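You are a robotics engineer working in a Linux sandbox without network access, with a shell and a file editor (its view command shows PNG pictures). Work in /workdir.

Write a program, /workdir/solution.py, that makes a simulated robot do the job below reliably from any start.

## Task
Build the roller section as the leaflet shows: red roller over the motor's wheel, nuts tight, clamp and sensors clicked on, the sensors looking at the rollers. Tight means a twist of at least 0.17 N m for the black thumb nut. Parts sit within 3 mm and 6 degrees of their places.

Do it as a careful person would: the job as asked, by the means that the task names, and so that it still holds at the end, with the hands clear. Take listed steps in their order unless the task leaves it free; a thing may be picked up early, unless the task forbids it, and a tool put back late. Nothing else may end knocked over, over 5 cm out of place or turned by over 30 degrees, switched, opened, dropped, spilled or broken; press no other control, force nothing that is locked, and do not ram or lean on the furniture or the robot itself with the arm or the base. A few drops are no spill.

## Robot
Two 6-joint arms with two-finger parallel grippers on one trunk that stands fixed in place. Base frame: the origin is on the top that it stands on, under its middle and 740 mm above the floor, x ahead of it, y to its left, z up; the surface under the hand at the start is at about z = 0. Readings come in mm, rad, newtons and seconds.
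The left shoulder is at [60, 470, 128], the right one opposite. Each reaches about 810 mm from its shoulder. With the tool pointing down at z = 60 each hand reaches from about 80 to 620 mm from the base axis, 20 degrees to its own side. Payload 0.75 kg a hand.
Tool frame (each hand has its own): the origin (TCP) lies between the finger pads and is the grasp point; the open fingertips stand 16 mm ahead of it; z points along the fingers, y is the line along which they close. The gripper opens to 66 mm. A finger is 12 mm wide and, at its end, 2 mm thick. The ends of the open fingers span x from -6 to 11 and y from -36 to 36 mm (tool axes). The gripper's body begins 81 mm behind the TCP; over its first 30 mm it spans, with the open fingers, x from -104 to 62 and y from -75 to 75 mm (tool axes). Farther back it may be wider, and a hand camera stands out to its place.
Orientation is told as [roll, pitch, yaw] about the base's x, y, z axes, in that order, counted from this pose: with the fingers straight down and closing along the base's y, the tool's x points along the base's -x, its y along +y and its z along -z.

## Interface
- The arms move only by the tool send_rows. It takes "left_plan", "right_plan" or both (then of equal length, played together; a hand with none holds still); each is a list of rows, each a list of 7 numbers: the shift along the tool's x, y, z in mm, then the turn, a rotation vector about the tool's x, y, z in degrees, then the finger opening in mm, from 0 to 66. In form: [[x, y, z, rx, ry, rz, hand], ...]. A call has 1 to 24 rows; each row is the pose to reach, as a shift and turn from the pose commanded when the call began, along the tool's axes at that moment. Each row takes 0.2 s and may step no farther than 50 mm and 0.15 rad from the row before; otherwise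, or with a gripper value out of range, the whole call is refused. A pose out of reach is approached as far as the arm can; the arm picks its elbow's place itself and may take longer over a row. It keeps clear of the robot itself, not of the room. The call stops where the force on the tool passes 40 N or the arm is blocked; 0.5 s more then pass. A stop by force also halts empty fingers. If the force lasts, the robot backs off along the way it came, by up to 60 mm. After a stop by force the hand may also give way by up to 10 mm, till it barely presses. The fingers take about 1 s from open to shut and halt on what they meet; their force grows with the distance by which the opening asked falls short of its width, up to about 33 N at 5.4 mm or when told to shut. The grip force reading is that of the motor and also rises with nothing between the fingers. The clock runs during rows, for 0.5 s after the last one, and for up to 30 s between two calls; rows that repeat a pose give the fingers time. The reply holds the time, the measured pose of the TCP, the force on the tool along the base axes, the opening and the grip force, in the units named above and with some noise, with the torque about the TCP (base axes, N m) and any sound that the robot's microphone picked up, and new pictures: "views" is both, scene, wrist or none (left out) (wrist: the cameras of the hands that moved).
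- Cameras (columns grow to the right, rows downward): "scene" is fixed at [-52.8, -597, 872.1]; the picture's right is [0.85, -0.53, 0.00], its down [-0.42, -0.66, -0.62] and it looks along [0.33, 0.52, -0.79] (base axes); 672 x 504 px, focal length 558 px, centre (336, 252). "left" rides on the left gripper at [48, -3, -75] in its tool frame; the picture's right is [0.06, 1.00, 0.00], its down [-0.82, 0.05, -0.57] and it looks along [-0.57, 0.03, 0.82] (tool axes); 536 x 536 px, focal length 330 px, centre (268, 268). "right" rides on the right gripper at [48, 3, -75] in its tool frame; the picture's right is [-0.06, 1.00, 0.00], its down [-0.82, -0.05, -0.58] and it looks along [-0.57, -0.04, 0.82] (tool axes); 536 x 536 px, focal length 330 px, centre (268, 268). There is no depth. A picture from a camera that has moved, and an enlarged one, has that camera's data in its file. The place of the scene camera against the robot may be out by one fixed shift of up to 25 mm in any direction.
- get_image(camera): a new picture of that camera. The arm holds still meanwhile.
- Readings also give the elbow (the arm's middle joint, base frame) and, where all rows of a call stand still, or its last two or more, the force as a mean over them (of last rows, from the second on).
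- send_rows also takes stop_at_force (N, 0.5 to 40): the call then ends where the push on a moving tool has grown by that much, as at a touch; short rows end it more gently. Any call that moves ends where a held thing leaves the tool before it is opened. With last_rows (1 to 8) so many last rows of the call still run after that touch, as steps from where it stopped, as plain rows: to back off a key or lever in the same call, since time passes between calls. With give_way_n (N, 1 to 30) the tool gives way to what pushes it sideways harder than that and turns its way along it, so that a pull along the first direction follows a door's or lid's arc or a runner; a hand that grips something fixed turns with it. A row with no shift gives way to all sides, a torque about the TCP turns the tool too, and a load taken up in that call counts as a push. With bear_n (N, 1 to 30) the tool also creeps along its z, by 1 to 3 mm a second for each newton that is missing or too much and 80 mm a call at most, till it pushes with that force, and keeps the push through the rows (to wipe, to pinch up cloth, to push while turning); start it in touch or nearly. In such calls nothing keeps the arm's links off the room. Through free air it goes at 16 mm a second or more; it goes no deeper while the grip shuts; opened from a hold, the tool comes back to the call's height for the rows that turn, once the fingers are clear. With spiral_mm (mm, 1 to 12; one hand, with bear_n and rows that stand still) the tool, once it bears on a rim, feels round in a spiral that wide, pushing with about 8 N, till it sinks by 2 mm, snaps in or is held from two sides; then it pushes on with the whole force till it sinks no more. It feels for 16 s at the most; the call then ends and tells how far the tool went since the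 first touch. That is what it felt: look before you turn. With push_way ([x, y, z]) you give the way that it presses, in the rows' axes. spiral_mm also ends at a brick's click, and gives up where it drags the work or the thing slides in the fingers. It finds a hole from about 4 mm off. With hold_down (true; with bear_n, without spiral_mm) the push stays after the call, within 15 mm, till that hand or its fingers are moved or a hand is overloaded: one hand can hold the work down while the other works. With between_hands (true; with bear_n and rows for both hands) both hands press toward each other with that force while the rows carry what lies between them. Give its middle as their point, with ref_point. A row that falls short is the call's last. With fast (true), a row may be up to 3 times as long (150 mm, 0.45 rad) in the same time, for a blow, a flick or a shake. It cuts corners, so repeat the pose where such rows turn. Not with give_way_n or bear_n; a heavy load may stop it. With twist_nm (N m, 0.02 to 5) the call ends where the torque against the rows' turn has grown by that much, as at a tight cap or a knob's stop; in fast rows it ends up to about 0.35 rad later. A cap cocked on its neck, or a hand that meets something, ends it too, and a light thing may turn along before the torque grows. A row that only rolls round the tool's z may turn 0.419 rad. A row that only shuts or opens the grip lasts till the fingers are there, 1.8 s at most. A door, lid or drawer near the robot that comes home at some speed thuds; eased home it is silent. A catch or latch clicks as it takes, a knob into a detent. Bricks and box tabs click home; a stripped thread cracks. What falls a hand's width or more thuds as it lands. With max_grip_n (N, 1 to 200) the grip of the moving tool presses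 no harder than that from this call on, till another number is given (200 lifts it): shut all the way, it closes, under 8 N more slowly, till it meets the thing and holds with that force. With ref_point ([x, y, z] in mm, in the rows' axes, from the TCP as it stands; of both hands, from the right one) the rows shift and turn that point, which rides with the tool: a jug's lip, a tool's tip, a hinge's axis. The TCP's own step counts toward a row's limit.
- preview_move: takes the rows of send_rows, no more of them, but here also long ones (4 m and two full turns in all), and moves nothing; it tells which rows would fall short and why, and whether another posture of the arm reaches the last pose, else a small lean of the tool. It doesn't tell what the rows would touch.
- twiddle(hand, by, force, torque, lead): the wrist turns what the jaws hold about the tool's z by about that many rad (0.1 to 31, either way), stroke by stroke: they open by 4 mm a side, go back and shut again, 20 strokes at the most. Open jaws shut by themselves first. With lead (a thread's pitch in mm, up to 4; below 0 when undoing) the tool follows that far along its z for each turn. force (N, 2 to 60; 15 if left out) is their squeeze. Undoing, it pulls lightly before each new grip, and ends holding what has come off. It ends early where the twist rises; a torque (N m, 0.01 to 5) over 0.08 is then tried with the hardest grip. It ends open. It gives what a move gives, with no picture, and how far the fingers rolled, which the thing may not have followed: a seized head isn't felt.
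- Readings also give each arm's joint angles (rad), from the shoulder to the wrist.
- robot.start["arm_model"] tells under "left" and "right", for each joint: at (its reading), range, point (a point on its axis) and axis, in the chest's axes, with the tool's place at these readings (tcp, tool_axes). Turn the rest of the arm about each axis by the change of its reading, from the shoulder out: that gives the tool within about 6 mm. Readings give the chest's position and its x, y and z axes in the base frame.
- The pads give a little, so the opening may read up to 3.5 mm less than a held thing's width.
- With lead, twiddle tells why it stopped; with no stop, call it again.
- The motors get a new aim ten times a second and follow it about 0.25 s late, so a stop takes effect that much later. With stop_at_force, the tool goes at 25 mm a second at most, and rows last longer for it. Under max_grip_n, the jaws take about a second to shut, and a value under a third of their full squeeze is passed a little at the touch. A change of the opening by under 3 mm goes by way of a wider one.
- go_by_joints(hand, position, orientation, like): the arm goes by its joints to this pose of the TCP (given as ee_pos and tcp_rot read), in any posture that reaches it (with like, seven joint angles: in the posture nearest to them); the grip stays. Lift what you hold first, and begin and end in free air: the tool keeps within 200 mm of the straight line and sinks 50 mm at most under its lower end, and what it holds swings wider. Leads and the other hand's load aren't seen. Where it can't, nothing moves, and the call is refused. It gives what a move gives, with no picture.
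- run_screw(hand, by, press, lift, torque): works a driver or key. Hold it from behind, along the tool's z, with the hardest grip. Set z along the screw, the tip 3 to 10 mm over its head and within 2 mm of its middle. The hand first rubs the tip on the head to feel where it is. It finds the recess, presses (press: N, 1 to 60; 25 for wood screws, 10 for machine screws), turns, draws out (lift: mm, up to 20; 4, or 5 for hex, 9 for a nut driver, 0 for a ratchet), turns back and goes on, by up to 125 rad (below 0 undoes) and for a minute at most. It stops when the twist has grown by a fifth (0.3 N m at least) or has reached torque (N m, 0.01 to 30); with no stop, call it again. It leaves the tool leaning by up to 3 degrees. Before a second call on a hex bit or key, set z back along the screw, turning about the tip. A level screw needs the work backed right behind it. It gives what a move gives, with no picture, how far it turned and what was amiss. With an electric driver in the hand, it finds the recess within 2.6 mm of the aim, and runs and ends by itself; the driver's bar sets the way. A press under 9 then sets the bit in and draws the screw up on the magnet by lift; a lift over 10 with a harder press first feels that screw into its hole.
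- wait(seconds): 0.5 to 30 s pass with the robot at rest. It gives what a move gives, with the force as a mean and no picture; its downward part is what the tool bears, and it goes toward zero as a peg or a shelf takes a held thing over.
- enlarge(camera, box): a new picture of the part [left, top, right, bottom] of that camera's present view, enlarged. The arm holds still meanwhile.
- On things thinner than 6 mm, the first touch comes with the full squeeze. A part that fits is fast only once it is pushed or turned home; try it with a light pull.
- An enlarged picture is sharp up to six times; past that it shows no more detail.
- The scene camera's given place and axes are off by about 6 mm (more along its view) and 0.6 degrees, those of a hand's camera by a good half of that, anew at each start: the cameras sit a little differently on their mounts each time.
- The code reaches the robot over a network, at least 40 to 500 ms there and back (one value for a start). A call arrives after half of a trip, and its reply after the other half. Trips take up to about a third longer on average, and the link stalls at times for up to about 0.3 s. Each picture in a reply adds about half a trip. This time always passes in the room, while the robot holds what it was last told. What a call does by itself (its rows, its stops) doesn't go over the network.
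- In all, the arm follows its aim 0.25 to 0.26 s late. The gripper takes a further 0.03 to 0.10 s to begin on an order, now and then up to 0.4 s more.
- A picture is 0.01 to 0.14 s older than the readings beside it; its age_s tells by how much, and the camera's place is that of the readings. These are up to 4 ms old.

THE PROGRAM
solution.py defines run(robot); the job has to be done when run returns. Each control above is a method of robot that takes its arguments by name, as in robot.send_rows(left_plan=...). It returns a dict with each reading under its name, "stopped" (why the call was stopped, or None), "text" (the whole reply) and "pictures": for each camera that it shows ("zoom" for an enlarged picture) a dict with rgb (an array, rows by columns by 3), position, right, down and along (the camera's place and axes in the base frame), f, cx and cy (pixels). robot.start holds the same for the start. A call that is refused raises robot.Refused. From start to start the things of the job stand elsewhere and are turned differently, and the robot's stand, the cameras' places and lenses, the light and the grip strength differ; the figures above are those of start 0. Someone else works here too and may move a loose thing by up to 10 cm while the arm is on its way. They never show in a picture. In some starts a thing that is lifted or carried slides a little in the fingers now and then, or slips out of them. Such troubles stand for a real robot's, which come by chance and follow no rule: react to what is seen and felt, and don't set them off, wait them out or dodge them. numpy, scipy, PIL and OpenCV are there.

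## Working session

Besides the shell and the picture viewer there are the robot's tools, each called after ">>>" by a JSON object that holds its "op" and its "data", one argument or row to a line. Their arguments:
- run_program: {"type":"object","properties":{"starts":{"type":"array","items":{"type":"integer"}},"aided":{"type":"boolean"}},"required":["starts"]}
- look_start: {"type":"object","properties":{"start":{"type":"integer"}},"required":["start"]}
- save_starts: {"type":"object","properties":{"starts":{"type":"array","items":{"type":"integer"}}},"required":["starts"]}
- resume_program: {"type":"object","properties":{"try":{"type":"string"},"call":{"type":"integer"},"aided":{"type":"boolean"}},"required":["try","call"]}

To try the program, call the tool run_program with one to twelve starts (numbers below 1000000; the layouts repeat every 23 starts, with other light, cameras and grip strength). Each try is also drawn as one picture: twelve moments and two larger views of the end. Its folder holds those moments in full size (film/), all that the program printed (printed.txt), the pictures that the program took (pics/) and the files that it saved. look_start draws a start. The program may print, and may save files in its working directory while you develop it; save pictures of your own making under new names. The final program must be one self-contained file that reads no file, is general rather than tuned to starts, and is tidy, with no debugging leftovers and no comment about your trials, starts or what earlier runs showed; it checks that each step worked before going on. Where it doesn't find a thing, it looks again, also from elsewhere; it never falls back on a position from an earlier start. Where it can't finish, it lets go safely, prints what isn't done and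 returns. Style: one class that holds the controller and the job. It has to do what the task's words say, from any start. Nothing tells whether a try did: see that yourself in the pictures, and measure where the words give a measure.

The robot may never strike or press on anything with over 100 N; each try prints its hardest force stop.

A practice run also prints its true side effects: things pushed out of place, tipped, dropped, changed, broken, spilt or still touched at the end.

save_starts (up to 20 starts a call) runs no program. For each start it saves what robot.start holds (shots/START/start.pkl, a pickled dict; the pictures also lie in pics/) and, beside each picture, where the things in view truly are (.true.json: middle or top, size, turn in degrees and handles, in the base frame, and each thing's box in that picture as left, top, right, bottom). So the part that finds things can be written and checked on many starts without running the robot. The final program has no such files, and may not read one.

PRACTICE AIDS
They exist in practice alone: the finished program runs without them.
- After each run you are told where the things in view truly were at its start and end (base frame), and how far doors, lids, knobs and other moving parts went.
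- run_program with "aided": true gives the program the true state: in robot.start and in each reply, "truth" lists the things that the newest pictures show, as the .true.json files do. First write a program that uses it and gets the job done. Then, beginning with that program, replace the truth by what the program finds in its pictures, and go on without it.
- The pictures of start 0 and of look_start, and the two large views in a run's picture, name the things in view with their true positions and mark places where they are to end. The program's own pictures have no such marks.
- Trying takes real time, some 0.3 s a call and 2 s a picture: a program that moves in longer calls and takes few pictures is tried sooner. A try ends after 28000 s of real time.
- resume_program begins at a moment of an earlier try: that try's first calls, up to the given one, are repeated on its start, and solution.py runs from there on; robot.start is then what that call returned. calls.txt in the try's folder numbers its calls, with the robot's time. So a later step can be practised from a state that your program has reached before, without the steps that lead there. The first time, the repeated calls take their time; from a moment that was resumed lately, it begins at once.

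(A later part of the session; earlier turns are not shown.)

```bash
cd /workdir; cat src/ab_models.py src/b_vision.py
```

```text
# ---------------------------------------------------------------------------------------- parts
# The plate's x runs along the roller section, its y points to the sensor posts and its top is at z = 0.
# A part's axes are those of the plate when it sits in its place.
PLATE_TOP = 13.0
WALL_TOP = 60.3
SLOTS = [38.0 * k - 95.0 for k in range(6)]


def hole(x, y, z, radius):
    return rod("hole", (x, y, z - 0.1), (x, y, z + 0.02), radius)


def plate_solids():
    solids = [box("plate", -185, 185, -60, 80, -PLATE_TOP, 0, 0.8)]
    for s, paint, edge in ((-1, "pink", -60), (1, "green", 80)):
        solids += [box(paint, -148, 148, 35 * s - 4, 35 * s + 4, -0.5, 0.03),
                   box("grey", 76 * s - 7, 76 * s + 7, 57, 71, 0, 58, 0.8),
                   box("grey", 76 * s - 4, 76 * s + 4, 60, 68, 58, 68, 0.8),
                   box("grey", 44.2 * s - 77.5, 44.2 * s - 74.5, -12, 12, 0, 5, 0.5),
                   box("grey", -77, -57, 15.2 * s - 1.5, 15.2 * s + 1.5, 0, 5, 0.5),
                   rod("steel", (-44.2, 18.1 * s, 0), (-44.2, 18.1 * s, 7.5), 1.9)]
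        for e in (-1, 1):
            solids += [rod("steel", (160 * e, 35 * s, 0), (160 * e, 35 * s, 17), 2.8),
                       box("navy", 170.6 * e, 185.9 * e, edge - 8 * s, edge + 0.9 * s, -PLATE_TOP, 0.6, 0.8)]
    return solids


def motor_solids():
    return [box("green", -42, 42, -13.1, 13.1, 0, 4.5, 0.7), box("gear", -39.7, 3.5, -11.3, 11.3, 4.5, 32.7, 0.7),
            rod("steel", (3.5, 0, 17), (35.7, 0, 17), 12), rod("cap", (35.7, 0, 17), (40.7, 0, 17), 12, 1.0),
            rod("black", (-19, 14.4, 22.5), (-19, 21.5, 22.5), 16.8, 1.0),
            rod("pink", (-19, 21.4, 22.5), (-19, 21.6, 22.5), 9)]


def clamp_solids():
    return [box("pink", -8, 8, -22, 22, 31, 35.5, 0.7)] + [box("pink", -8, 8, 14 * s, 22 * s, 0, 31, 0.7) for s in (-1, 1)]


def frame_solids(paint):
    floor = 49.3
    solids = [box(paint, -174, 174, -12, 12, 0, 5.5, 0.7), box(paint, -126, 126, -4, 4, 5.5, floor, 0.7)]
    for a, b in zip([-126] + [x + 3.5 for x in SLOTS], [x - 3.5 for x in SLOTS] + [126]):
        outline = [(a, floor), (b, floor), (b, WALL_TOP - 2), (b - 2, WALL_TOP), (a + 2, WALL_TOP), (a, WALL_TOP - 2)]
        solids.append(prism(paint, outline, -4, 4, 1, 0.7))
    solids += [rod("steel", (x, 0, WALL_TOP), (x, 0, 69), 2.5, 1.0) for x in (-116, -76, 76, 116)]
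    return solids + [hole(x, 0, 5.5, 3.6) for x in (-160, 160)]


def nut_solids():
    angles = np.radians(np.arange(12) * 30 + 15)
    return [prism("black", 12.7 * np.c_[np.cos(angles), np.sin(angles)], 4.5, 15, 2, 0.3),
            rod("black", (0, 0, 0), (0, 0, 4.5), 7)]


def roller_solids(paint):
    return [rod(paint, (0, -27, 0), (0, 27, 0), 11, 1.0), rod("black", (0, -30, 0), (0, 30, 0), 5),
            rod("steel", (0, -40, 0), (0, 40, 0), 3)]


def rail_solids():
    return [box("purple", -105, 105, -6, 6, 0, 12, 0.7)] + [hole(x, 0, 12, 3) for x in (-76, 76)]


def stop_solids():
    return [box("yellow", -7, 7, -43, 43, 0, 18, 0.7)] + [hole(0, y, 18, 3.2) for y in (-35, 35)]


def sensor_solids():
    return [box("blue", -13, 13, -9, 9, 0, 28, 0.8), prism("white", [(-8, 6), (0, -6), (8, 6)], 27.9, 28.03),
            rod("black", (-4.5, -9, 19), (-4.5, -15, 19), 2.5, 1.5), rod("steel", (4.5, -9, 19), (4.5, -15, 19), 2.5, 1.5)]


def fingers(opening, paint="hidden"):
    """Both fingers in the tool's axes."""
    solids = []
    for s in (-1, 1):
        corners = np.array([(7.8, 0.1, 16), (-2.1, 0.1, 16), (7.8, 2, 16), (-2.1, 2, 16),
                            (22.8, 25.8, -50), (-23.7, 5.6, -50), (21.7, 5.6, -50), (-23.7, 25.8, -50)])
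        root = [(-24, -49), (19, -41), (26.5, -46), (29, -53), (23, -85), (-35, -85)]
        solids += [hull(paint, (corners + (0, opening / 2, 0)) * (1, s, 1), [(0, 1), (2, 4), (1, 5)]),
                   hull("hidden", [(x, s * (opening / 2 + y), z) for x, z in root for y in (5.5, 32)])]
    return shape(solids)


def kind(solids, paint, count, period, grip, across, width, rim, pegs=((0, 0, 0),), rest=0.0, click=False):
    """What the job needs to know about one kind of part.

    period: the turn after which it looks the same; grip, across, width: where, along which axis and how wide
    it is gripped; rim: its height over its seat when it first touches; pegs: the points that must be in line
    then; rest: the height of its origin on the table.
    """
    return Bag(model=shape(solids), paint=PAINT[paint], count=count, period=period, grip=np.array(grip, float),
               across=across, width=width, rim=rim, pegs=np.array(pegs, float), rest=rest, click=click)


def ends(x, y):
    return (-x, -y, 0), (x, y, 0)


PLATE = kind(plate_solids(), "plate", 1, 360, (0, 0, 0), "y", 0, 0, rest=PLATE_TOP)
KINDS = {
    "pink frame": kind(frame_solids("pink"), "pink", 1, 180, (0, 0, 56), "y", 8, 17, ends(160, 0)),
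    "green frame": kind(frame_solids("green"), "green", 1, 180, (0, 0, 56), "y", 8, 17, ends(160, 0)),
    "rail": kind(rail_solids(), "purple", 2, 180, (0, 0, 19), "y", 12, 8.7, ends(76, 0)),
    "stop": kind(stop_solids(), "yellow", 2, 180, (0, 0, 21), "x", 14, 8.7, ends(0, 35)),
    "red roller": kind(roller_solids("red"), "red", 1, 180, (0, 0, 10), "x", 22, 13, ends(0, 35), rest=15),
    "clamp": kind(clamp_solids(), "pink", 1, 180, (0, 0, 34), "y", 44, 8, ends(0, 18), click=True),
    "sensor": kind(sensor_solids(), "blue", 2, 360, (0, 0, 26), "x", 26, 10, ends(8, 0), click=True),
    "motor": kind(motor_solids(), "gear", 1, 360, (13, 0, 25), "y", 24, 5, ends(25, 0)),
    "steel roller": kind(roller_solids("steel"), "steel", 5, 180, (0, 0, 10), "x", 22, 13, ends(0, 35), rest=15),
    "nut": kind(nut_solids(), "black", 4, 30, (0, 0, 22), "y", 24.5, 11.5),
}


# ------------------------------------------------------------------------------------- pictures
def as_picture(raw):
    rgb = np.asarray(raw["rgb"])
    axes = Rotation.from_matrix(np.array([raw["right"], raw["down"], raw["along"]], float).T).as_matrix()
    return Bag(f=float(raw["f"]), centre=np.array([raw["cx"], raw["cy"]], float), size=np.array(rgb.shape[1::-1]),
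               soft=cv2.GaussianBlur(rgb.astype(np.float32), (0, 0), 0.7), told=pose(raw["position"], axes))


def project(picture, points):
    """Pixel places of points that are given in camera axes."""
    return picture.f * points[..., :2] / np.maximum(points[..., 2:], 1e-3) + picture.centre


def rays(picture, pixels):
    pixels = np.asarray(pixels, float)
    return np.concatenate([(pixels - picture.centre) / picture.f, np.ones(pixels.shape[:-1] + (1,))], -1)


def pierce(s, origin, directions):
    """Where rays enter and leave a solid, and the normal where they enter."""
    if s.radius is None:
        slope = directions @ s.planes[:, :3].T
        t = -(s.planes[:, :3] @ origin + s.planes[:, 3]) / np.where(np.abs(slope) < 1e-9, 1e-9, slope)
        enter = np.where(slope < -1e-9, t, -1e9)
        return enter.max(1), np.where(slope >= -1e-9, t, 1e9).min(1), s.planes[enter.argmax(1), :3]
    start = origin - s.a
    h, slope = start @ s.axis, directions @ s.axis + 1e-12
    o, d = start - h * s.axis, directions - slope[:, None] * s.axis
    a, b = (d * d).sum(1) + 1e-12, d @ o
    square = b * b - a * (o @ o - s.radius ** 2)
    root = np.sqrt(np.maximum(square, 0))
    side, ends = (-b - root) / a, np.array([-h / slope, (length(s.b - s.a) - h) / slope])
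    face = np.where((side > ends.min(0))[:, None], (o + side[:, None] * d) / s.radius,
                    -np.sign(slope)[:, None] * s.axis)
    return np.maximum(side, ends.min(0)), np.where(square > 0, np.minimum((-b + root) / a, ends.max(0)), -1e9), face


def trace(scene, picture, pixels):
    """What each pixel's ray meets first: depth, paint, number of the solid, and surface normal."""
    directions = rays(picture, pixels)
    n = len(directions)
    depth, paint, solid, normal = np.full(n, 1e6), np.zeros(n, int), np.full(n, -1), np.zeros((n, 3))
    number = -1
    for model, T in scene:
        origin, local = inv(T)[:3, 3], directions @ T[:3, :3]
        for s in model.solids:
            number += 1
            seen = put(T, s.corners)
            if seen[:, 2].max() < 1:
                continue
            i = np.arange(n)
            if seen[:, 2].min() > 1:
                uv = project(picture, seen)
                (u0, v0), (u1, v1), (u, v) = uv.min(0) - 2, uv.max(0) + 2, pixels.T
                i = np.flatnonzero((u > u0) & (u < u1) & (v > v0) & (v < v1))
            if len(i):
                near, far, face = pierce(s, origin, local[i])
                hit = (near < far) & (near > 0) & (near < depth[i])
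                i = i[hit]
                depth[i], paint[i], solid[i], normal[i] = near[hit], s.paint, number, face[hit] @ T[:3, :3].T
    return depth, paint, solid, normal


def outline_rows(model, eye):
    """The edge points of a model, and those on the sides of its rods as seen from the eye."""
    rows = [model.rows]
    for k, s in enumerate(model.solids):
        if s.radius is None:
            continue
        off = eye - s.a - ((eye - s.a) @ s.axis) * s.axis
        n = int(round(length(s.b - s.a))) * 2 - 1
        if length(off) < 1.2 * s.radius or n < 2:
            continue
        cos, serial = s.radius / length(off), np.arange(n)[:, None]
        for side in (-1, 1):
            out = cos * unit(off) + side * np.sqrt(1 - cos * cos) * np.cross(s.axis, unit(off))
            points = s.a + s.radius * out + (serial + 1) / (n + 1) * (s.b - s.a)
            rows.append(np.hstack([c + np.zeros((n, 1)) for c in (points, s.axis, out, out, k, serial - n // 2, 0)]))
    return np.vstack(rows)


def rounded(rows, eye):
    """Where edge points appear, given that the edges are rounded off."""
    points, ways, a, b = (rows[:, k:k + 3] for k in (0, 3, 6, 9))
    view = points - eye
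    out = unit(np.cross(ways, view))
    out *= np.sign((out * (a + b)).sum(1))[:, None]
    crease = ((a * view).sum(1) * (b * view).sum(1) > 0)[:, None]
    return points + rows[:, 14:] * (np.where(crease, unit(a + b), out) - (a + b) / (1.001 + (a * b).sum(1))[:, None])


def visible_edges(picture, model, T, others, gap=5.0):
    """Points on the model's edges that this picture should show, with the paints on both sides."""
    eye = inv(T)[:3, 3]
    rows = outline_rows(model, eye)
    seen = put(T, rows[:, :3])
    uv = project(picture, seen)
    along = project(picture, seen + 0.5 * rows[:, 3:6] @ T[:3, :3].T) - uv
    every = np.maximum(1, np.round(gap / (length(along) + 1e-6)))
    facing = np.minimum(*(((rows[:, :3] - eye) * rows[:, k:k + 3]).sum(1) for k in (6, 9))) < 0.5
    inside = (seen[:, 2] > 15) & (uv > 4).all(1) & (uv < picture.size - 4).all(1)
    i = np.flatnonzero(inside & facing & (rows[:, 13] % every == 0))
    far, across = seen[i, 2], unit(along[i]) @ np.array([[0, 1.0], [-1, 0]])
    probes = uv[i] + np.array([-2.5, -0.4, 0.4, 2.5])[:, None, None] * across
    hits = trace([(model, T)] + list(others), picture, probes.reshape(-1, 2))
    depth, paint, solid, normal = (a.reshape((4, len(i)) + a.shape[1:]) for a in hits)
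    own = (solid[1:3] == rows[i, 12]).any(0)
    front = depth[1:3].min(0) > far - 1.5 - 8 * far / picture.f
    bent = (normal[1] * normal[2]).sum(1) < 0.6
    clear = (paint[0] == paint[1]) & (paint[2] == paint[3]) & (paint != PAINT["hidden"]).all(0)
    k = own & front & clear & ((paint[1] != paint[2]) | bent)
    points = rounded(rows[i[k]], eye)
    return Bag(picture=picture, points=points, uv=project(picture, put(T, points)), across=across[k],
               before=paint[1][k], after=paint[2][k], owner=rows[i[k], 12].astype(int), index=i[k])


def find_edges(e, reach):
    """Along each point's normal: where the best edges of the expected colours lie, and how good they are."""
    offsets = np.arange(-reach - 3, reach + 4, dtype=np.float32)
    along = e.across @ np.array([[0, 1.0], [-1, 0]])
    grid = (e.uv - 0.5)[:, None] + offsets[:, None] * e.across[:, None]
    line = sum(cv2.remap(e.picture.soft, (grid + t * along[:, None]).astype(np.float32), None, cv2.INTER_LINEAR,
                         borderMode=cv2.BORDER_REPLICATE) for t in (-1.5, 0, 1.5)) / 3
    slope = length((line[:, 2:] - line[:, :-2]) @ OPPONENT.T)
    left, middle, right = slope[:, 1:-3], slope[:, 2:-2], slope[:, 3:-1]
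    peak = (middle >= left) & (middle > right)
    place = offsets[3:-3] + np.where(peak, 0.5 * (left - right) / np.minimum(left - 2 * middle + right, -1e-6), 0)
    tint, weights = np.log(line + 12) @ OPPONENT.T, np.array([0.6, 1, 1])
    change = tint[:, 5:-1] + tint[:, 6:] - tint[:, 1:-5] - tint[:, :-6]
    expected = (TINT[e.after] - TINT[e.before]) * weights
    agree = (unit(change * weights) * unit(expected)[:, None]).sum(2)
    sure = np.clip(length(expected) / 0.3, 0, 1)[:, None]
    match = sure * (0.05 + 0.95 * np.clip(agree, 0, 1) ** 2) + (1 - sure) * 0.5 * unit(change)[..., 0] ** 2
    strength = (middle / (line[:, 3:-3].mean(2) + 40)) ** 2
    standing = 0.4 + 0.6 * middle / (middle.max(1, keepdims=True) + 1e-6)
    quality = peak * match * standing * strength / (strength + 0.06 ** 2)
    best = np.argsort(-quality, axis=1)[:, :5]
    e.offset, e.quality, e.sure = np.take_along_axis(place, best, 1), np.take_along_axis(quality, best, 1), sure[:, 0]


def gather(pictures, model, T, others, cov, most):
    """Edge candidates from pictures of one viewpoint, searched as far as the covariance asks for."""
    found = []
    for picture in pictures:
        e = visible_edges(picture, model, T, others)
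        if len(e.uv) < 3:
            continue
        seen = put(T, e.points)
        pull = np.c_[e.across, -(e.across * seen[:, :2]).sum(1) / seen[:, 2]] * picture.f / seen[:, 2:] @ T[:3, :3]
        e.slopes = np.c_[pull, np.cross(e.points, pull)]
        e.blur = np.hypot(0.5, 0.1 * picture.f / seen[:, 2])
        doubt = np.sqrt(((e.slopes @ cov) * e.slopes).sum(1))
        find_edges(e, int(np.clip(2.5 * np.percentile(doubt, 80) + 3, 4, most * max(1, picture.f / 500))))
        found.append(e)
    if not found:
        return None
    names = ("slopes", "offset", "quality", "blur", "sure", "owner")
    return Bag(parts=found, **{name: np.concatenate([getattr(e, name) for e in found]) for name in names})


def settle(g, steps, lean, information, widths):
    """Robust least squares from several starting steps at once, with a shrinking tolerance."""
    outer = (g.slopes[:, :, None] * g.slopes[:, None]).reshape(-1, 36)
    worth = min(1.0, 60 / len(g.blur))
    for width in widths:
        tolerance = np.hypot(g.blur, width)
        miss = g.offset - (steps @ g.slopes.T)[..., None]
        belief = g.quality * np.exp(-0.5 * (miss / tolerance[:, None]) ** 2)
        total = belief.sum(2)
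        weight = worth * total / (total + 0.15) / tolerance ** 2
        miss = (belief * miss).sum(2) / (total + 1e-9)
        normal = (weight @ outer).reshape(-1, 6, 6)
        pull = (weight * miss) @ g.slopes - (steps + lean) @ information
        steps = steps + np.linalg.solve(normal + information, pull[..., None])[..., 0]
    merit = worth * np.log(total + 0.15).sum(1) - 0.5 * (((steps + lean) @ information) * (steps + lean)).sum(1)
    k = merit.argmax()
    return steps[k], normal[k], total[k]


def fit(pictures, model, guess, cov, others=(), search=None):
    """The pose of a model in camera axes, from its edges and a guess with this covariance.

    Its support is the share of the expected edges that were found; search narrows where they are sought.
    """
    T, information = guess, np.linalg.inv(cov)
    doubt = cov if search is None else np.linalg.inv(information + np.linalg.inv(search))
    draws = np.random.default_rng(0).standard_normal((40, 6))
    result = Bag(T=guess, cov=cov, support=0.0, count=0, edges=None)
    for most, tries, rounds in ((40, 40, 9), (14, 8, 6), (6, 0, 2)):
        g = gather(pictures, model, T, others, doubt, most)
        if g is None:
            break
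        wide = np.sqrt(np.median(((g.slopes @ doubt) * g.slopes).sum(1)))
        starts = np.vstack([np.zeros(6), draws[:tries] @ np.linalg.cholesky(doubt).T])
        widths = np.r_[np.geomspace(np.clip(0.6 * wide, 0.6, 10), 0.5, rounds), 0, 0, 0]
        move, normal, g.total = settle(g, starts, six(inv(guess) @ T), information, widths)
        T, after = T @ step(move), np.linalg.inv(normal + information)
        doubt = doubt * 0.06 + after
        support = (g.sure * np.clip(g.total / 0.25, 0, 1)).sum() / (g.sure.sum() + 3)
        result = Bag(T=T, cov=after, support=support, count=int(g.sure.sum()), edges=g)
    return result
```

```bash
cd /workdir; cat src/bb_spot.py src/build.py src/hook.py dev/tools.py
```

```text
def likeness(picture):
    """For each paint, how well each pixel of the halved picture matches it (0 to 1)."""
    tint = np.log(cv2.resize(picture.soft, None, fx=0.5, fy=0.5, interpolation=cv2.INTER_AREA) + 12) @ OPPONENT.T
    teal = length((tint - TINT[PAINT["mat"]])[..., 1:]) < 0.35
    if teal.mean() > 0.02:
        tint -= (np.median(tint[teal], 0) - TINT[PAINT["mat"]]) * (1, 0.4, 0.4)
    cost = np.array([(((tint - t) / (0.4, 0.13, 0.15)) ** 2).sum(2) for t in TINT], np.float32)
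    return np.exp(-0.5 * (cost - np.minimum(cost.min(0), 9)) / 2)


def draw(canvas, outlines, values):
    for uv, value in zip(outlines, values):
        cv2.fillConvexPoly(canvas, cv2.convexHull(np.round(16 * np.clip(uv - 0.5, -4e3, 4e3)).astype(np.int32)), value, shift=4)
    return canvas


def on_level(picture, camera, pixel, height):
    """The point at this height that a pixel shows."""
    ray = camera[:3, :3] @ rays(picture, pixel)
    return camera[:3, 3] + ray * (height - camera[2, 3]) / min(ray[2], -1e-3)


def uncovered(picture, scene):
    """The pixels of the halved picture that none of these things cover."""
    seen = [put(T, s.corners) for model, T in scene for s in model.solids]
    outlines = [project(picture, np.c_[c[:, :2], np.maximum(c[:, 2], 4)]) / 2 for c in seen if c[:, 2].max() > 4]
    return cv2.erode(draw(np.ones(picture.size[::-1] // 2, np.uint8), outlines, itertools.repeat(0)), np.ones((3, 3)))


def match_outline(picture, camera, free, kind, pixel, lies):
    """Of these ways to lie near a pixel, the one whose coloured outline matches best: its score and pose."""
    model, view = kind.model, inv(camera)
    middle = (model.corners.min(0) + model.corners.max(0)) / 2
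    size = length(np.ptp(model.corners, axis=0)) * picture.f
    size /= put(view, on_level(picture, camera, pixel, put(lies[0], middle)[2]))[2]
    scale = min(1.0, 56 / size)
    half = int(0.6 * size * scale) + 4
    room = half + int(0.35 * size * scale) + 2
    crop = np.array([[2 * scale, 0, 0], [0, 2 * scale, 0]]) + np.outer(room - 0.5 - (pixel - 1) * scale, (0, 0, 1))
    cut = lambda image: cv2.warpAffine(cv2.blur(image, (max(1, round(0.5 / scale)),) * 2), crop, (2 * room, 2 * room))
    maps = {p: cut((2 * picture.likeness[p] - 1) * free) for p in {s.paint for s in model.solids}}
    around = cut(picture.likeness[kind.paint] * free)
    best = -np.inf, None, None
    for lie in lies:
        centre = put(lie, middle)
        T = pose(on_level(picture, camera, pixel, centre[2]) - centre) @ lie
        solids = sorted(model.solids, key=lambda s: put(T, s.corners)[:, 2].max())
        outlines = [(project(picture, put(view @ T, s.corners)) - pixel) * scale + half for s in solids]
        drawn = draw(np.zeros((2 * half, 2 * half), np.uint8), outlines, [s.paint for s in solids])
        inside = (drawn > 0).astype(np.float32)
        ring = cv2.dilate(inside, np.ones((7, 7))) - cv2.dilate(inside, np.ones((3, 3)))
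        score = sum(cv2.matchTemplate(image, (drawn == p).astype(np.float32), cv2.TM_CCORR) for p, image in maps.items())
        score = score / (inside.sum() + 1) - cv2.matchTemplate(around, ring, cv2.TM_CCORR) / (ring.sum() + 1)
        _, top, _, at = cv2.minMaxLoc(score)
        if top > best[0]:
            found = pixel + (np.array(at) - (room - half)) / scale
            best = top, pose(on_level(picture, camera, found, centre[2]) - centre) @ lie, found
    return best


def spot(picture, camera, scene, kind, rests):
    """Rough poses of the things of this kind in a picture, the likeliest first; scene is what is known already."""
    if not hasattr(picture, "likeness"):
        picture.likeness = likeness(picture)
    free, extent = uncovered(picture, scene), np.sort(np.ptp(kind.model.corners, axis=0))
    blobs = ((picture.likeness[kind.paint] * free) > 0.55).astype(np.uint8)
    _, _, stats, centres = cv2.connectedComponentsWithStats(cv2.morphologyEx(blobs, cv2.MORPH_CLOSE, np.ones((3, 3))))
    yaw_step = min(15.0, 60 * extent[0] / extent[2] + 1)
    found = []
    for area, pixel in sorted(zip(stats[1:, 4], 2 * centres[1:] + 1), key=lambda blob: -blob[0]):
        at = on_level(picture, camera, pixel, kind.rest)
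        area *= (2 * put(inv(camera), at)[2] / picture.f) ** 2
        if not (on_table(at) and 0.15 * extent[0] * extent[2] < area < 4 * extent[1] * extent[2]):
            continue
        for rest, period in rests:
            lies = [flat(0, 0, 0, yaw) @ rest for yaw in np.arange(0, period, yaw_step)]
            score, T, near = match_outline(picture, camera, free, kind, pixel, lies)
            if score > -0.1:
                lies = [flat(0, 0, 0, k * yaw_step / 2) @ pose(rest[:3, 3], T[:3, :3]) for k in (-2, -1, 0, 1, 2)]
                found.append(match_outline(picture, camera, free, kind, near, lies)[:2])
    return sorted((hit for hit in found if hit[0] > 0.1), key=lambda hit: -hit[0])


def on_table(at):
    return 40 < at[0] < 720 and abs(at[1]) < 640


import sys
parts=['a_geometry.py','ab_models.py','b_vision.py','bb_spot.py','c_job.py']
import os
src=''.join(open('/workdir/src/'+p).read() for p in parts if os.path.exists('/workdir/src/'+p))
open('/workdir/dev/sol.py','w').write(src)
if len(sys.argv)>1:
    mode=sys.argv[1]
    if mode=='final': open('/workdir/solution.py','w').write(src)
    else: open('/workdir/solution.py','w').write("import os\nos.environ['OMP_NUM_THREADS']='1';os.environ['OPENBLAS_NUM_THREADS']='1'\n"+src+'\n\nDEV='+repr(sys.argv[2:])+'\n'+open('/workdir/src/hook.py').read())
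import pickle, time, traceback, sys, copy
from PIL import Image
np.set_printoptions(suppress=True, linewidth=200, precision=2)
LOG = dict(drive=[], meas=[], pics=[], calls=[])
_f = open('dev.txt', 'w')
def say(*a):
    print(*a, file=_f, flush=True)
def s6(v): return '[' + ' '.join('%.2f' % x for x in v[:3]) + ' | ' + ' '.join('%.2f' % x for x in np.degrees(v[3:])) + ']'
class Spy:
    def __init__(s, robot): s._r = robot; s.start = robot.start; s.Refused = robot.Refused; s.n = 0; s.t = 0; s.raw = []
    def __getattr__(s, name):
        f = getattr(s._r, name)
        def g(**k):
            s.n += 1
            r = f(**k)
            s.t = r.get('t', s.t)
            for p in r.get('pictures', {}).values(): s.raw.append({a: b for a, b in p.items() if a != 'rgb'}); s.raw[-1]['n'] = s.n
            LOG['calls'].append((s.n, name, k, {a: b for a, b in r.items() if a not in ('pictures', 'truth')}))
            t = r.get('text', '')
            extra = [l for l in t.split('\n') if l and not l.startswith(('t:', 'left_', 'right_', 'chest', 'picture', 'Picture'))]
            if name not in ('get_image', 'enlarge') and (r.get('stopped') or extra): say('   #%d %s:' % (s.n, name), r.get('stopped'), ' / '.join(extra)[:400])
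            return r
        return g
class Dev(RollerSection):
    def look(s, arm, close_on=None):
        p = super().look(arm, close_on)
        for k, x in enumerate(p): x.n = s.robot.n - len(p) + 1 + k
        return p
    def measure(s, arm, pictures, node, *a, **k):
        f = super().measure(arm, pictures, node, *a, **k)
        name = 'fingers' if node is arm.tool else 'plate' if node is s.plate else node.name
        ns = [getattr(p, 'n', 0) for p in pictures]
        rec = dict(n=ns, side=arm.side, name=name, T=f.T, guess=f.T @ inv(step(f.move)), S=f.S, cov=f.cov, support=f.support, count=f.count, q=arm.q.copy(), width=arm.width,
                   camera=s.where(arm.camera), mount=arm.camera.T.copy(), held=arm.held.name if arm.held else None, taken=False, wide=np.any(f.more),
                   things=[(p.name, s.where(p), p.mounted, p is node) for p in s.parts], plate=s.where(s.plate))
        f.rec = rec; LOG['meas'].append(rec)
        say('   pic', ns, arm.side[0], name, 'sup %.2f n %d' % (f.support, f.count), 'move', s6(f.move), 'sd', s6(np.sqrt(np.diag(f.cov))), 'wide' if np.any(f.more) else '')
        return f
    def accept(s, f):
        f.rec['taken'] = True
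        super().accept(f)
    def drive(s, arm, path, free=True):
        q0, drag = arm.q.copy(), arm.drag.copy()
        try: super().drive(arm, path, free)
        finally: LOG['drive'].append(dict(n=s.robot.n, side=arm.side, q0=q0, path=np.array(path), q=arm.q.copy(), drag=drag, free=free, held=arm.held.name if arm.held else None))
    def servo(s, arm, goal, *a, **k):
        n, m0 = s.robot.n, between(s.where(arm.tool), goal)
        ok = super().servo(arm, goal, *a, **k)
        say('   #%d servo' % s.robot.n, ok, s.robot.n - n, 'calls from', s6(m0), 'to', s6(between(s.where(arm.tool), goal)))
        return ok
def _wrap(name):
    f = getattr(RollerSection, name)
    def g(s, *a, **k):
        words = [getattr(x, 'side', None) or getattr(x, 'name', None) or (x if isinstance(x, (str, int, float)) else '') for x in a]
        say('#%d t=%.0f cpu=%.0f %s' % (s.robot.n, s.robot.t, time.process_time(), name), *words)
        try: return f(s, *a, **k)
        except RuntimeError as e:
            say('  !! %s: %s' % (name, e)); raise
    setattr(Dev, name, g)
for _n in ('find_plate', 'calibrate', 'survey', 'pick', 'insert', 'set_down', 'release', 'press', 'tighten', 'inspect', 'search', 'mount', 'hand_over', 'recover', 'dip'):
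    if hasattr(RollerSection, _n): _wrap(_n)
exec(open('/workdir/src/experiments.py').read())
def run(robot):
    spy = Spy(robot)
    job = Dev(spy)
    try:
        globals()[DEV[0]](job) if DEV else job.build()
    except Exception:
        say(traceback.format_exc()); print(traceback.format_exc()[-300:])
    finally:
        for a in job.arms: say(a.side, 'errors', np.degrees(a.wrist.errors[:6]), a.wrist.errors[6:12] * 100, np.degrees(a.wrist.errors[12:]), 'mount', s6(six(inv(a.mount) @ a.camera.T)), 'drag', (a.drag.T * 1000).round(1).tolist())
        say('plate', s6(six(job.plate.T)))
        for p in job.parts: say(p.name, s6(six(job.where(p))), 'mounted ' + s6(six(p.T)) if p.mounted else '')
        say('calls', spy.n, 't', spy.t, 'cpu', time.process_time())
        LOG['raw'] = spy.raw; LOG['chains'] = {a.side: vars(a.chain) for a in job.arms}; LOG['mounts'] = {a.side: a.mount for a in job.arms}
        pickle.dump(LOG, open('log.pkl', 'wb'))
import os; os.environ['OMP_NUM_THREADS']='1'; os.environ['OPENBLAS_NUM_THREADS']='1'
from sol import *
import pickle,time,glob,json,sys
from PIL import Image, ImageDraw
np.set_printoptions(suppress=True,linewidth=200,precision=2)
def overlay(pic,items,others=(),scale=1,rot=True,text=None):
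    im=Image.fromarray(np.clip(pic.soft,0,255).astype(np.uint8)).resize(tuple(int(x) for x in pic.size*scale),Image.BICUBIC); d=ImageDraw.Draw(im)
    for k,(m,T) in enumerate(items):
        e=visible_edges(pic,m,T,list(others)+[it for j,it in enumerate(items) if j!=k],gap=4)
        for u,v in e.uv*scale: d.rectangle([u-.5,v-.5,u+.5,v+.5],fill=[(255,255,0),(0,255,255),(255,128,0)][k%3])
    if rot: im=im.rotate(180)
    if text: ImageDraw.Draw(im).text((3,3),text,fill=(255,255,255))
    return im
def mont(ims,cols,out='/tmp/a.png',size=None):
    if size: ims=[i.resize((size,int(size*i.height/i.width)),Image.LANCZOS) for i in ims]
    w=max(i.width for i in ims);h=max(i.height for i in ims)
    M=Image.new('RGB',(cols*w,h*((len(ims)+cols-1)//cols)))
    for k,im in enumerate(ims): M.paste(im,((k%cols)*w,(k//cols)*h))
    M.save(out)
def readT(r,h): return pose(r[h+'_ee_pos'],Rotation.from_euler('xyz',r[h+'_tcp_rot']).as_matrix()@TOOL_DOWN)
def start(s): return pickle.load(open(f'/workdir/shots/{s}/start.pkl','rb'))
```

```bash
cd /workdir; cat src/c_job.py
```

```text
# ------------------------------------------------------------------------------------------ job
STIFFNESS = np.array([43.0, 265.0, 227.0, 10.0, 37.0, 10.4])  # N m/rad of each joint's servo
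SAG = np.array([0.0, 2.3, 2.4, 10.0, 3.0, 0.0]) * 1e-3  # rad per N m of weight
FRICTION = np.array([2.2, 13.0, 8.0, 3.5, 4.2, 3.2]) * 1e-3  # rad that an aim must lead for the joint to move
SCATTER = np.array([1.1, 1.2, 2.2, 1.8, 2.0, 1.8]) * 1e-3  # rad by which a small move misses
SLACK = spread(0.6, 0.15)  # what the arm's model leaves unexplained
SLIP = spread((4, 0.7, 4), (2, 8, 2))  # how a part may slide in the fingers
WIDE = 66.0


class RollerSection:
    """The controller and the job. A step that fails raises RuntimeError."""

    def __init__(self, robot):
        self.robot = robot
        self.cov, self.nodes = np.zeros((0, 0)), []
        self.arms = [self.new_arm(side) for side in ("left", "right")]
        self.plate = self.new_node(np.eye(4), SLACK, kind=PLATE)
        self.rig = PLATE.model
        self.parts = []
        self.read(robot.start)

    # ------------------------------------------------------------ what is believed
    def new_node(self, T, cov, parent=None, **more):
        """A pose in the filter, told in its parent's axes."""
        node = Bag(T=T, parent=parent, span=slice(len(self.cov), len(self.cov) + len(cov)), **more)
        self.cov = block_diag(self.cov, cov)
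        self.nodes.append(node)
        return node

    def new_arm(self, side):
        start = self.robot.start
        arm = Bag(side=side, chain=read_chain(start, side), q=None, aim=None, opening=WIDE, held=None, parked=False,
                  drag=np.zeros((6, 2)), drag_cov=np.array([np.diag([f, f / 2]) ** 2 / 4 for f in FRICTION]))
        arm.mount = inv(self.tool_reading(start, side)) @ as_picture(start["pictures"][side]).told
        errors = np.r_[np.radians([0.7, 0.7, 0.7, 2, 2, 2.5]), [0.004] * 6, np.radians([0.05, 0.2, 0.5, 0.5])]
        arm.wrist = self.new_node(None, np.diag(errors ** 2), arm=arm, errors=np.zeros(len(errors)))
        arm.tool = self.new_node(np.eye(4), SLACK, arm.wrist)
        arm.camera = self.new_node(arm.mount, spread((2.6, 2.6, 5), 0.22), arm.tool)
        return arm

    def bend(self, arm, q):
        """How the true joint angles depend on the arm's error terms."""
        return np.c_[np.eye(6), np.diag(q - arm.chain.at), np.diag(weight_torques(arm.chain, q))[:, 1:5]]

    def slopes(self, node):
        """A node's pose in the base frame, and its Jacobian by the filter's state."""
        G = np.zeros((6, len(self.cov)))
        if node is None:
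            return np.eye(4), G
        if node.T is None:
            bend = self.bend(node.arm, node.arm.q)
            T, J, _ = forward(node.arm.chain, node.arm.q + bend @ node.errors)
            G[:, node.span] = adjoint(pose(turn=T[:3, :3].T)) @ J @ bend
            return T, G
        T, G = self.slopes(node.parent)
        G = adjoint(inv(node.T)) @ G
        G[:, node.span] += np.eye(6)
        return T @ node.T, G

    def where(self, node):
        return self.slopes(node)[0]

    def relative(self, node, viewer):
        """A node's pose in another's axes, with its Jacobian."""
        (A, GA), (B, GB) = self.slopes(viewer), self.slopes(node)
        T = inv(A) @ B
        return T, GB - adjoint(inv(T)) @ GA

    def loosen(self, node, cov):
        self.cov[node.span, node.span] += cov

    def restart(self, node, parent, T, cov):
        """Forgets what was believed about a node."""
        node.parent, node.T = parent, T
        self.cov[node.span] = self.cov[:, node.span] = 0
        self.loosen(node, cov)

    def attach(self, node, parent):
        """From now on the node moves with this parent."""
        A = np.eye(len(self.cov))
        node.T, A[node.span] = self.relative(node, parent)
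        node.parent, self.cov = parent, A @ self.cov @ A.T

    def scene(self, arm, but=None):
        """The fingers and the known things near the camera, in its axes."""
        view = inv(self.where(arm.camera))
        scene = [(fingers(round(arm.width * 2) / 2), inv(arm.camera.T))]
        for node in [self.plate] + [part for part in self.parts if not part.mounted]:
            if node is not but:
                T = self.where(node)
                scene.append((self.model_of(node), view @ T))
                if node.kind.rest > PLATE_TOP and node.parent is None and T[2, 3] > 13:
                    scene.append((TRAY, view @ flat(T[0, 3], T[1, 3], 0, np.degrees(np.arctan2(-T[0, 1], T[1, 1])))))
        if but is not None and getattr(but, "kind", PLATE).rest > PLATE_TOP and but.parent is None:
            T = self.where(but)
            scene.append((TRAY, view @ flat(T[0, 3], T[1, 3], 0, np.degrees(np.arctan2(-T[0, 1], T[1, 1])))))
        return scene

    def model_of(self, node):
        return self.rig if node is self.plate else node.kind.model

    def measure(self, arm, pictures, node, more=0.0, search=None):
        """Fits a node's model to pictures, where the filter expects it; more widens that expectation."""
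        T, H = self.relative(node, arm.camera)
        if node is arm.tool:
            model, others = fingers(round(arm.width, 1), "black"), self.scene(arm)[1:]
        else:
            model, others = self.model_of(node), self.scene(arm, node)
        S = H @ self.cov @ H.T + more + spread(0.02, 0.005)
        found = fit(pictures, model, T, S, others, search)
        found.node, found.more, found.H, found.S, found.move = node, more, H, S, six(inv(T) @ found.T)
        return found

    def accept(self, found):
        """Takes a measurement into the filter."""
        self.loosen(found.node, found.more)
        gain = self.cov @ found.H.T @ np.linalg.inv(found.S)
        change = gain @ found.move
        self.cov -= gain @ (found.S - found.cov) @ gain.T
        self.cov = (self.cov + self.cov.T) / 2
        for node in self.nodes:
            if node.T is None:
                node.errors = node.errors + change[node.span]
            else:
                node.T = node.T @ step(change[node.span])

    def observe(self, arm, pictures, node, least=0.55, search=None):
        """Measures a node and, where the pictures bear it out, takes that in."""
        found = self.measure(arm, pictures, node, search=search)
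        if found.support > least:
            self.accept(found)
        return found.support > least

    # ------------------------------------------------------------ readings and pictures
    @staticmethod
    def tool_reading(reply, side):
        return pose(reply[side + "_ee_pos"], Rotation.from_euler("xyz", reply[side + "_tcp_rot"]).as_matrix() @ TOOL_DOWN)

    def read(self, reply):
        """Takes in a reply's readings; the joint angles are sharpened by the tool's pose."""
        self.reply = reply
        for arm in self.arms:
            q = np.array(reply[arm.side + "_joint angles"], float)[JOINTS]
            T, J, _ = forward(arm.chain, q)
            weights = np.r_[[1 / 0.07] * 3, [1 / 0.0006] * 3]
            rows = np.vstack([J * weights[:, None], np.eye(6) / 0.0005])
            miss = np.r_[between(T, self.tool_reading(reply, arm.side)) * weights, np.zeros(6)]
            self.arrive(arm, q + np.linalg.lstsq(rows, miss, rcond=None)[0])
            arm.width = float(reply[arm.side + "_width"])
        return reply

    def arrive(self, arm, q):
        """The farther an arm has gone, the less its local errors are known."""
        if arm.q is not None:
            gone = length((q - arm.q) * (1.5, 1.5, 0.7, 1, 0.7, 0.4))
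            keep, span = np.exp(-gone / 0.8), arm.tool.span
            arm.tool.T = step(six(arm.tool.T) * keep)
            self.cov[span] *= keep
            self.cov[:, span] *= keep
            self.loosen(arm.tool, (1 - keep ** 2) * SLACK)
            arm.drag_cov += np.array([np.diag([f, f / 2]) ** 2 for f in FRICTION]) * (0.001 + 0.06 * min(gone, 1))
        arm.q = q

    def look(self, arm, close_on=None):
        """The hand camera's picture and, for points in the base frame, an enlarged one of them."""
        pictures = [as_picture(self.robot.get_image(camera=arm.side)["pictures"][arm.side])]
        q = backward(arm.chain, pictures[0].told @ inv(arm.mount), arm.q)
        self.arrive(arm, arm.q if q is None else q)
        if close_on is not None:
            size = pictures[0].size
            uv = np.clip(project(pictures[0], put(inv(self.where(arm.camera)), close_on)), 0, size)
            half = np.clip(np.ptp(uv, axis=0).max() / 2 + 15, 70, 170)
            centre = np.clip((uv.min(0) + uv.max(0)) / 2, half, size - half)
            edges = [int(v) for v in np.r_[centre - half, centre + half]]
            pictures.append(as_picture(self.robot.enlarge(camera=arm.side, box=edges)["pictures"]["zoom"]))
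        return pictures

    # ------------------------------------------------------------ moving
    def joints_for(self, arm, T, near=None):
        """The joint readings at which the tool truly has this pose, or None."""
        chain, goal, q = arm.chain, T @ inv(arm.tool.T), near
        if near is None:
            q = np.array([0.0, 0.2, 1.3, 0.0, 1.6, 0.0])
            heading = lambda P: np.arctan2(*(P[:2, 3] - chain.point[0, :2])[::-1])
            q[0] = (heading(goal) - heading(forward(chain, q)[0])) * chain.axis[0, 2]
            now, J, _ = forward(chain, q)
            q[ROLL] = between(now, goal)[3:] @ J[3:, ROLL]
        true = backward(chain, goal, q)
        if true is None:
            return None
        if near is None:
            true[ROLL] = wrap(true[ROLL], 2 * np.pi)
        q = true - arm.wrist.errors[:6]
        return true - self.bend(arm, q) @ arm.wrist.errors

    def reaches(self, arm, T, elbow=0.6):
        """The joint readings for a pose that is well within reach, or None. The upper arm mustn't lean far back."""
        q = self.joints_for(arm, T)
        if q is not None and q[ELBOW] > elbow and q[SHOULDER] > -0.75:
            if (q > arm.chain.limits[:, 0] + 0.1).all() and (q < arm.chain.limits[:, 1] - 0.1).all():
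                return q
        return None

    def aim_for(self, arm, q, way=0.0):
        """The joint aims that hold the arm at q, or that bring it there against friction going this way."""
        return q - SAG * weight_torques(arm.chain, q) - arm.drag[:, 0] + way * (FRICTION + arm.drag[:, 1])

    def send(self, arm, aims, **options):
        """Plays joint aims as rows."""
        poses = [arm.aim]
        for aim in aims:
            last = poses[-1]
            change = six(inv(last) @ forward(arm.chain, aim)[0])
            n = int(max(length(change[:3]) / 48, length(change[3:]) / 0.14)) + 1
            poses += [last @ step(change * k / n) for k in range(1, n + 1)]
        for k in range(1, len(poses), 20):
            rows = [six(inv(arm.aim) @ T) * np.r_[1, 1, 1, [180 / np.pi] * 3] for T in poses[k:k + 20]]
            plan = [[float(v) for v in row] + [arm.opening] for row in rows]
            self.read(self.robot.send_rows(**{arm.side + "_plan": plan}, **options))
            arm.aim, arm.parked = poses[k:k + 20][-1], False
            if self.reply["stopped"]:
                arm.aim = self.tool_reading(self.reply, arm.side)
                raise RuntimeError(f"the {arm.side} arm was stopped: {self.reply['stopped']}")

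    def jump(self, arm, q):
        """Goes to these joint readings by the robot's own path, which also makes the commanded pose known."""
        T = forward(arm.chain, self.aim_for(arm, q))[0]
        angles = Rotation.from_matrix(T[:3, :3] @ TOOL_DOWN).as_euler("xyz")
        self.read(self.robot.go_by_joints(hand=arm.side, position=T[:3, 3].tolist(), orientation=angles.tolist(),
                                          like=np.insert(q, 2, 0.0).tolist()))
        arm.aim = self.tool_reading(self.reply, arm.side) if self.reply["stopped"] else T

    def drive(self, arm, path, free=True):
        """Leads the joints along a path and leaves them in the middle of their friction. In free air it learns it."""
        aims, way, last, begin = [], np.zeros(6), arm.q, arm.q
        for q in path:
            moves = np.abs(q - last) > 3e-4
            way, last = np.where(moves, np.sign(q - last), way), np.where(moves, q, last)
            aims.append(self.aim_for(arm, q, way))
        self.send(arm, aims + [aims[-1]] * 2 + [self.aim_for(arm, path[-1])])
        for j in np.flatnonzero(way * free):
            slope, cov = np.array([1.0, -way[j]]), arm.drag_cov[j]
            noise = SCATTER[j] * (1 if abs(path[-1][j] - begin[j]) < 0.03 else 2)
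            gain = cov @ slope / (slope @ cov @ slope + noise ** 2)
            arm.drag[j] += gain * np.clip(arm.q[j] - path[-1][j], -FRICTION[j] - noise, FRICTION[j] + noise)
            arm.drag[j, 1] = np.clip(arm.drag[j, 1], -0.6 * FRICTION[j], FRICTION[j])
            cov -= np.outer(gain, slope @ cov)

    def line(self, arm, q, A, B, pace):
        """Joint readings along the straight line from pose A, at q, to pose B, easing in and out."""
        end = self.joints_for(arm, B)
        if end is None:
            raise RuntimeError(f"the {arm.side} arm can't reach there")
        turn = max(np.abs(end - q).max(), length(between(A, B)[3:]))
        n = int(1.3 * max(length(B[:3, 3] - A[:3, 3]) / pace, turn / 0.13)) + 2
        path, first, last = [], *(forward(arm.chain, at)[0] for at in (q, end))
        for t in np.arange(1, n) / n:
            t = t - 0.8 * np.sin(2 * np.pi * t) / (2 * np.pi) * (n > 3) * 0.4 - 0.0
            near = q + t * (end - q)
            T = pose(first[:3, 3] + t * (last[:3, 3] - first[:3, 3]), forward(arm.chain, near)[0][:3, :3])
            found = backward(arm.chain, T, near)
            path.append(near if found is None else found)
        return path + [end]

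    def move(self, arm, *goals, pace=35.0, free=True):
        """Takes the tool through these poses along straight lines."""
        path, A = [arm.q], self.where(arm.tool)
        for B in goals:
            path += self.line(arm, path[-1], A, B, pace)
            A = B
        self.drive(arm, path[1:], free)

    def servo(self, arm, goal, points=((0, 0, 0),), tolerance=0.4):
        """Brings these points of the tool to where they are at the goal, above all sideways; moves few joints."""
        for _ in range(10):
            now, J, _ = forward(arm.chain, arm.q)
            miss = between(self.where(arm.tool), goal)
            arms = np.asarray(points, float) @ goal[:3, :3].T
            rows = [np.c_[np.eye(3), -skew(r)] * np.array([[1], [1], [0.35]]) / np.sqrt(len(arms)) for r in arms]
            W = np.vstack(rows + [np.c_[np.zeros((3, 3)), np.diag([25, 25, 15])]])
            if length(W @ miss) < tolerance:
                return True
            options = []
            for chosen in itertools.product((False, True), repeat=6):
                j = np.flatnonzero(chosen)
                if len(j):
                    A, change = W @ J[:, j], np.zeros(6)
                    change[j] = np.linalg.lstsq(A, W @ miss, rcond=None)[0]
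                    options.append((length(A @ change[j] - W @ miss) ** 2 + 0.5 * ((A * SCATTER[j]) ** 2).sum(), change))
            self.drive(arm, [arm.q + min(options, key=lambda option: option[0])[1]])
        return False

    def dip(self, arm, depth):
        """Lowers the tool by the shoulder alone, so that the other joints stay where they are."""
        change = -depth / forward(arm.chain, arm.q)[1][2, SHOULDER] * np.eye(6)[SHOULDER]
        self.drive(arm, [arm.q + change * t for t in (0.5, 1.0)], free=False)

    def press(self, arm, force):
        """Pushes straight down with this force (N), then eases off."""
        torques = -force * forward(arm.chain, arm.q)[1][2] * 1e-3
        way = np.clip(torques / STIFFNESS / FRICTION, -1, 1) * (np.arange(6) < 3)
        aims = [self.aim_for(arm, arm.q, way) + t * torques / STIFFNESS for t in (0.2, 0.4, 0.6, 0.8, 1, 1, 1)]
        self.send(arm, aims)
        self.send(arm, [self.aim_for(arm, arm.q)] * 2)

    def set_fingers(self, arm, opening):
        arm.opening = float(opening)
        self.read(self.robot.send_rows(**{arm.side + "_plan": [[0, 0, 0, 0, 0, 0, arm.opening]]}))

    def relief(self):
        """The height of the known things on a 5 mm grid, widened by a margin."""
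        things = [self.plate] + [part for part in self.parts if part.parent is None]
        solids = [put(T, s.corners) for node in things for T in [self.where(node)] for s in self.model_of(node).solids]
        solids.sort(key=lambda corners: corners[:, 2].max())
        heights = draw(np.zeros((300, 180), np.float32), [c[:, :2] / 5 + (10, 150) for c in solids],
                       [float(c[:, 2].max()) for c in solids])
        return cv2.dilate(heights, cv2.getStructuringElement(cv2.MORPH_ELLIPSE, (9, 9)))

    def headroom(self, arm, A, B):
        """The height at which the tool, with what it holds, clears everything between two poses."""
        points = np.array([(x, s * (max(arm.width, arm.opening) / 2 + y), z)
                           for s in (-1, 0, 1) for x, y, z in ((3, 2, 16), (-12, 14, -15), (15, 14, -15))])
        if arm.held:
            points = np.vstack([points, put(arm.held.T, arm.held.kind.model.rows[::20, :3])])
        relief, need = self.relief(), 0.0
        q = self.joints_for(arm, A)
        poses = [A, B] + [forward(arm.chain, at)[0] for at in self.line(arm, arm.q if q is None else q, A, B, 20)]
        for T in poses:
            P = put(T, points)
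            column, row = np.clip(P[:, :2] / 5 + (10, 150), 0, (179, 299)).astype(int).T
            floor = np.maximum(relief[row, column], 25 if arm.held else 60)
            need = max(need, (floor - P[:, 2]).max() + T[2, 3] + 16)
        return need

    def travel(self, arm, goal):
        """Goes up as far as needed, across, and down to the goal."""
        for other in self.arms:
            if other is not arm:
                self.park(other)
        now = self.where(arm.tool)
        height = self.headroom(arm, now, goal)
        self.move(arm, *[raised(T, height - T[2, 3]) for T in (now, goal) if T[2, 3] < height - 3], goal)

    def park(self, arm):
        if not arm.parked:
            now, side = self.where(arm.tool), np.sign(arm.chain.point[0, 1])
            goal = pose((290, 400 * side, 190), turned(z=-20 * side)[:3, :3] @ TOOL_DOWN)
            height = self.headroom(arm, now, goal)
            self.move(arm, *[raised(now, height - now[2, 3])] * int(now[2, 3] < height - 3), goal)
            arm.parked = True

    def view(self, arm, at, distance, yaw=0.0, pitches=(10, 0, -10, -20), lean=0.0):
        """Takes the camera to where it has this point in the clear part of its picture; False if it can't."""
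        ray = arm.camera.T[:3, :3] @ unit(np.array([0, -0.33, 1.0]))
        for pitch in pitches:
            R = (turned(z=yaw) @ turned(lean, pitch))[:3, :3] @ TOOL_DOWN
            T = pose(at - R @ (arm.camera.T[:3, 3] + distance * ray), R)
            if self.reaches(arm, T) is not None and self.clear_of_leaflet(T):
                arm.opening = WIDE
                self.travel(arm, T)
                return True
        return False

    @staticmethod
    def clear_of_leaflet(T):
        """The leaflet leans back behind the middle of the table."""
        body = put(T, [(x, y, z) for x in (-104, 62) for y in (-75, 75) for z in (-81, -140)] + [(0, 0, 16)])
        return not ((body[:, 0] > 520 + 0.3 * body[:, 2]) & (np.abs(body[:, 1]) < 240)).any()

    # ------------------------------------------------------------ finding things
    def see_fingers(self, arm, pictures):
        """The fingers' edges tell where the camera sits on the hand."""
        return self.observe(arm, pictures, arm.tool, 0.7)

    def find_plate(self):
        arm = self.arms[0]
        for at in ((300, 30, 0), (300, 130, 0), (300, -40, 0), (200, 30, 0), (400, 100, 0)):
            if not self.view(arm, np.array(at, float), 330, -10):
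                continue
            pictures = self.look(arm)
            camera, fingers_only = self.where(arm.camera), self.scene(arm, self.plate)
            for _, T in spot(pictures[0], camera, fingers_only, PLATE, [(flat(0, 0, PLATE_TOP), 360)])[:3]:
                self.restart(self.plate, None, T, spread((60, 60, 0.1), (0.02, 0.02, 10)))
                if self.observe(arm, pictures, self.plate, 0.75, spread(8, 3)):
                    return
        raise RuntimeError("the plate wasn't found")

    def calibrate(self, arm):
        """Looks at the plate from several sides, which shows the arm's errors."""
        side, good = np.sign(arm.chain.point[0, 1]), 0
        for along, distance, yaw, pitch, lean in ((40, 300, 10, 0, 0), (90, 210, 25, -5, -15), (110, 190, 0, 15, 10),
                                                  (60, 200, 90, 0, 0), (80, 230, 120, -20, 0), (90, 190, -60, 0, 0),
                                                  (130, 170, -90, 0, 15), (20, 170, 10, 0, -15)):
            at = put(self.where(self.plate), (-side * along, 0, 0))
            if not self.view(arm, at, distance, -side * yaw, (pitch, pitch - 10, pitch + 10), side * lean):
                continue
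            pictures = self.look(arm)
            if not good:
                self.see_fingers(arm, pictures)
            good += self.observe(arm, pictures, self.plate, 0.7)
        self.see_fingers(arm, pictures)
        if good < 4:
            raise RuntimeError(f"the {arm.side} camera doesn't make out the plate")

    def notice(self, arm, picture, names):
        """Adds the parts of these kinds that a picture shows and that aren't known yet."""
        camera = self.where(arm.camera)
        for name in names:
            kind = KINDS[name]
            missing = lambda: kind.count - sum(part.name == name for part in self.parts)
            if not missing():
                continue
            rests = [(flat(0, 0, kind.rest), kind.period)]
            for _, T in spot(picture, camera, self.scene(arm), kind, rests)[:missing() + 2]:
                if missing() and all(length(self.where(part)[:3, 3] - T[:3, 3]) > 15 for part in self.parts):
                    self.confirm(arm, picture, name, T)

    def confirm(self, arm, picture, name, T):
        """Checks a rough find by its edges and adds it to the parts."""
        part = self.new_node(T, self.resting_spread(KINDS[name], T), name=name, kind=KINDS[name], mounted=False)
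        found = self.measure(arm, [picture], part)
        if found.support > 0.6 and found.count > 8:
            part.T = self.where(arm.camera) @ found.T
            self.parts.append(part)
        else:
            self.nodes.pop()
            self.cov = self.cov[:-6, :-6]

    @staticmethod
    def resting_spread(kind, T):
        return level_spread(T, (4, 4, 2 if kind.rest else 0.3), (0.2, 0.2, 5))

    def survey(self, arm):
        side = np.sign(arm.chain.point[0, 1])
        for x, y in ((470, 220), (560, 400), (360, 330), (220, 330)):
            if self.view(arm, np.array([x, side * y, 0.0]), 300):
                self.notice(arm, self.look(arm)[0], KINDS)

    def build(self):
        for arm in self.arms:
            self.see_fingers(arm, [as_picture(self.robot.start["pictures"][arm.side])])
            self.jump(arm, self.joints_for(arm, raised(self.where(arm.tool), 5)))
        self.find_plate()
        for arm in self.arms:
            self.calibrate(arm)
            self.survey(arm)


TRAY = shape([box("tray", -25, 25, -42, 42, 0, 3.9)])


def run(robot):
    RollerSection(robot).build()
```

```bash
cd /workdir/src; sed -i 's/SAG = np.array(\[0.0, 2.3, 2.4, 10.0, 3.0, 0.0\])/SAG = np.array([0.0, 2.6, 1.9, 10.0, 3.0, 0.0])/' c_job.py; python build.py dev; cat experiments.py
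```

```text
(no output)
```

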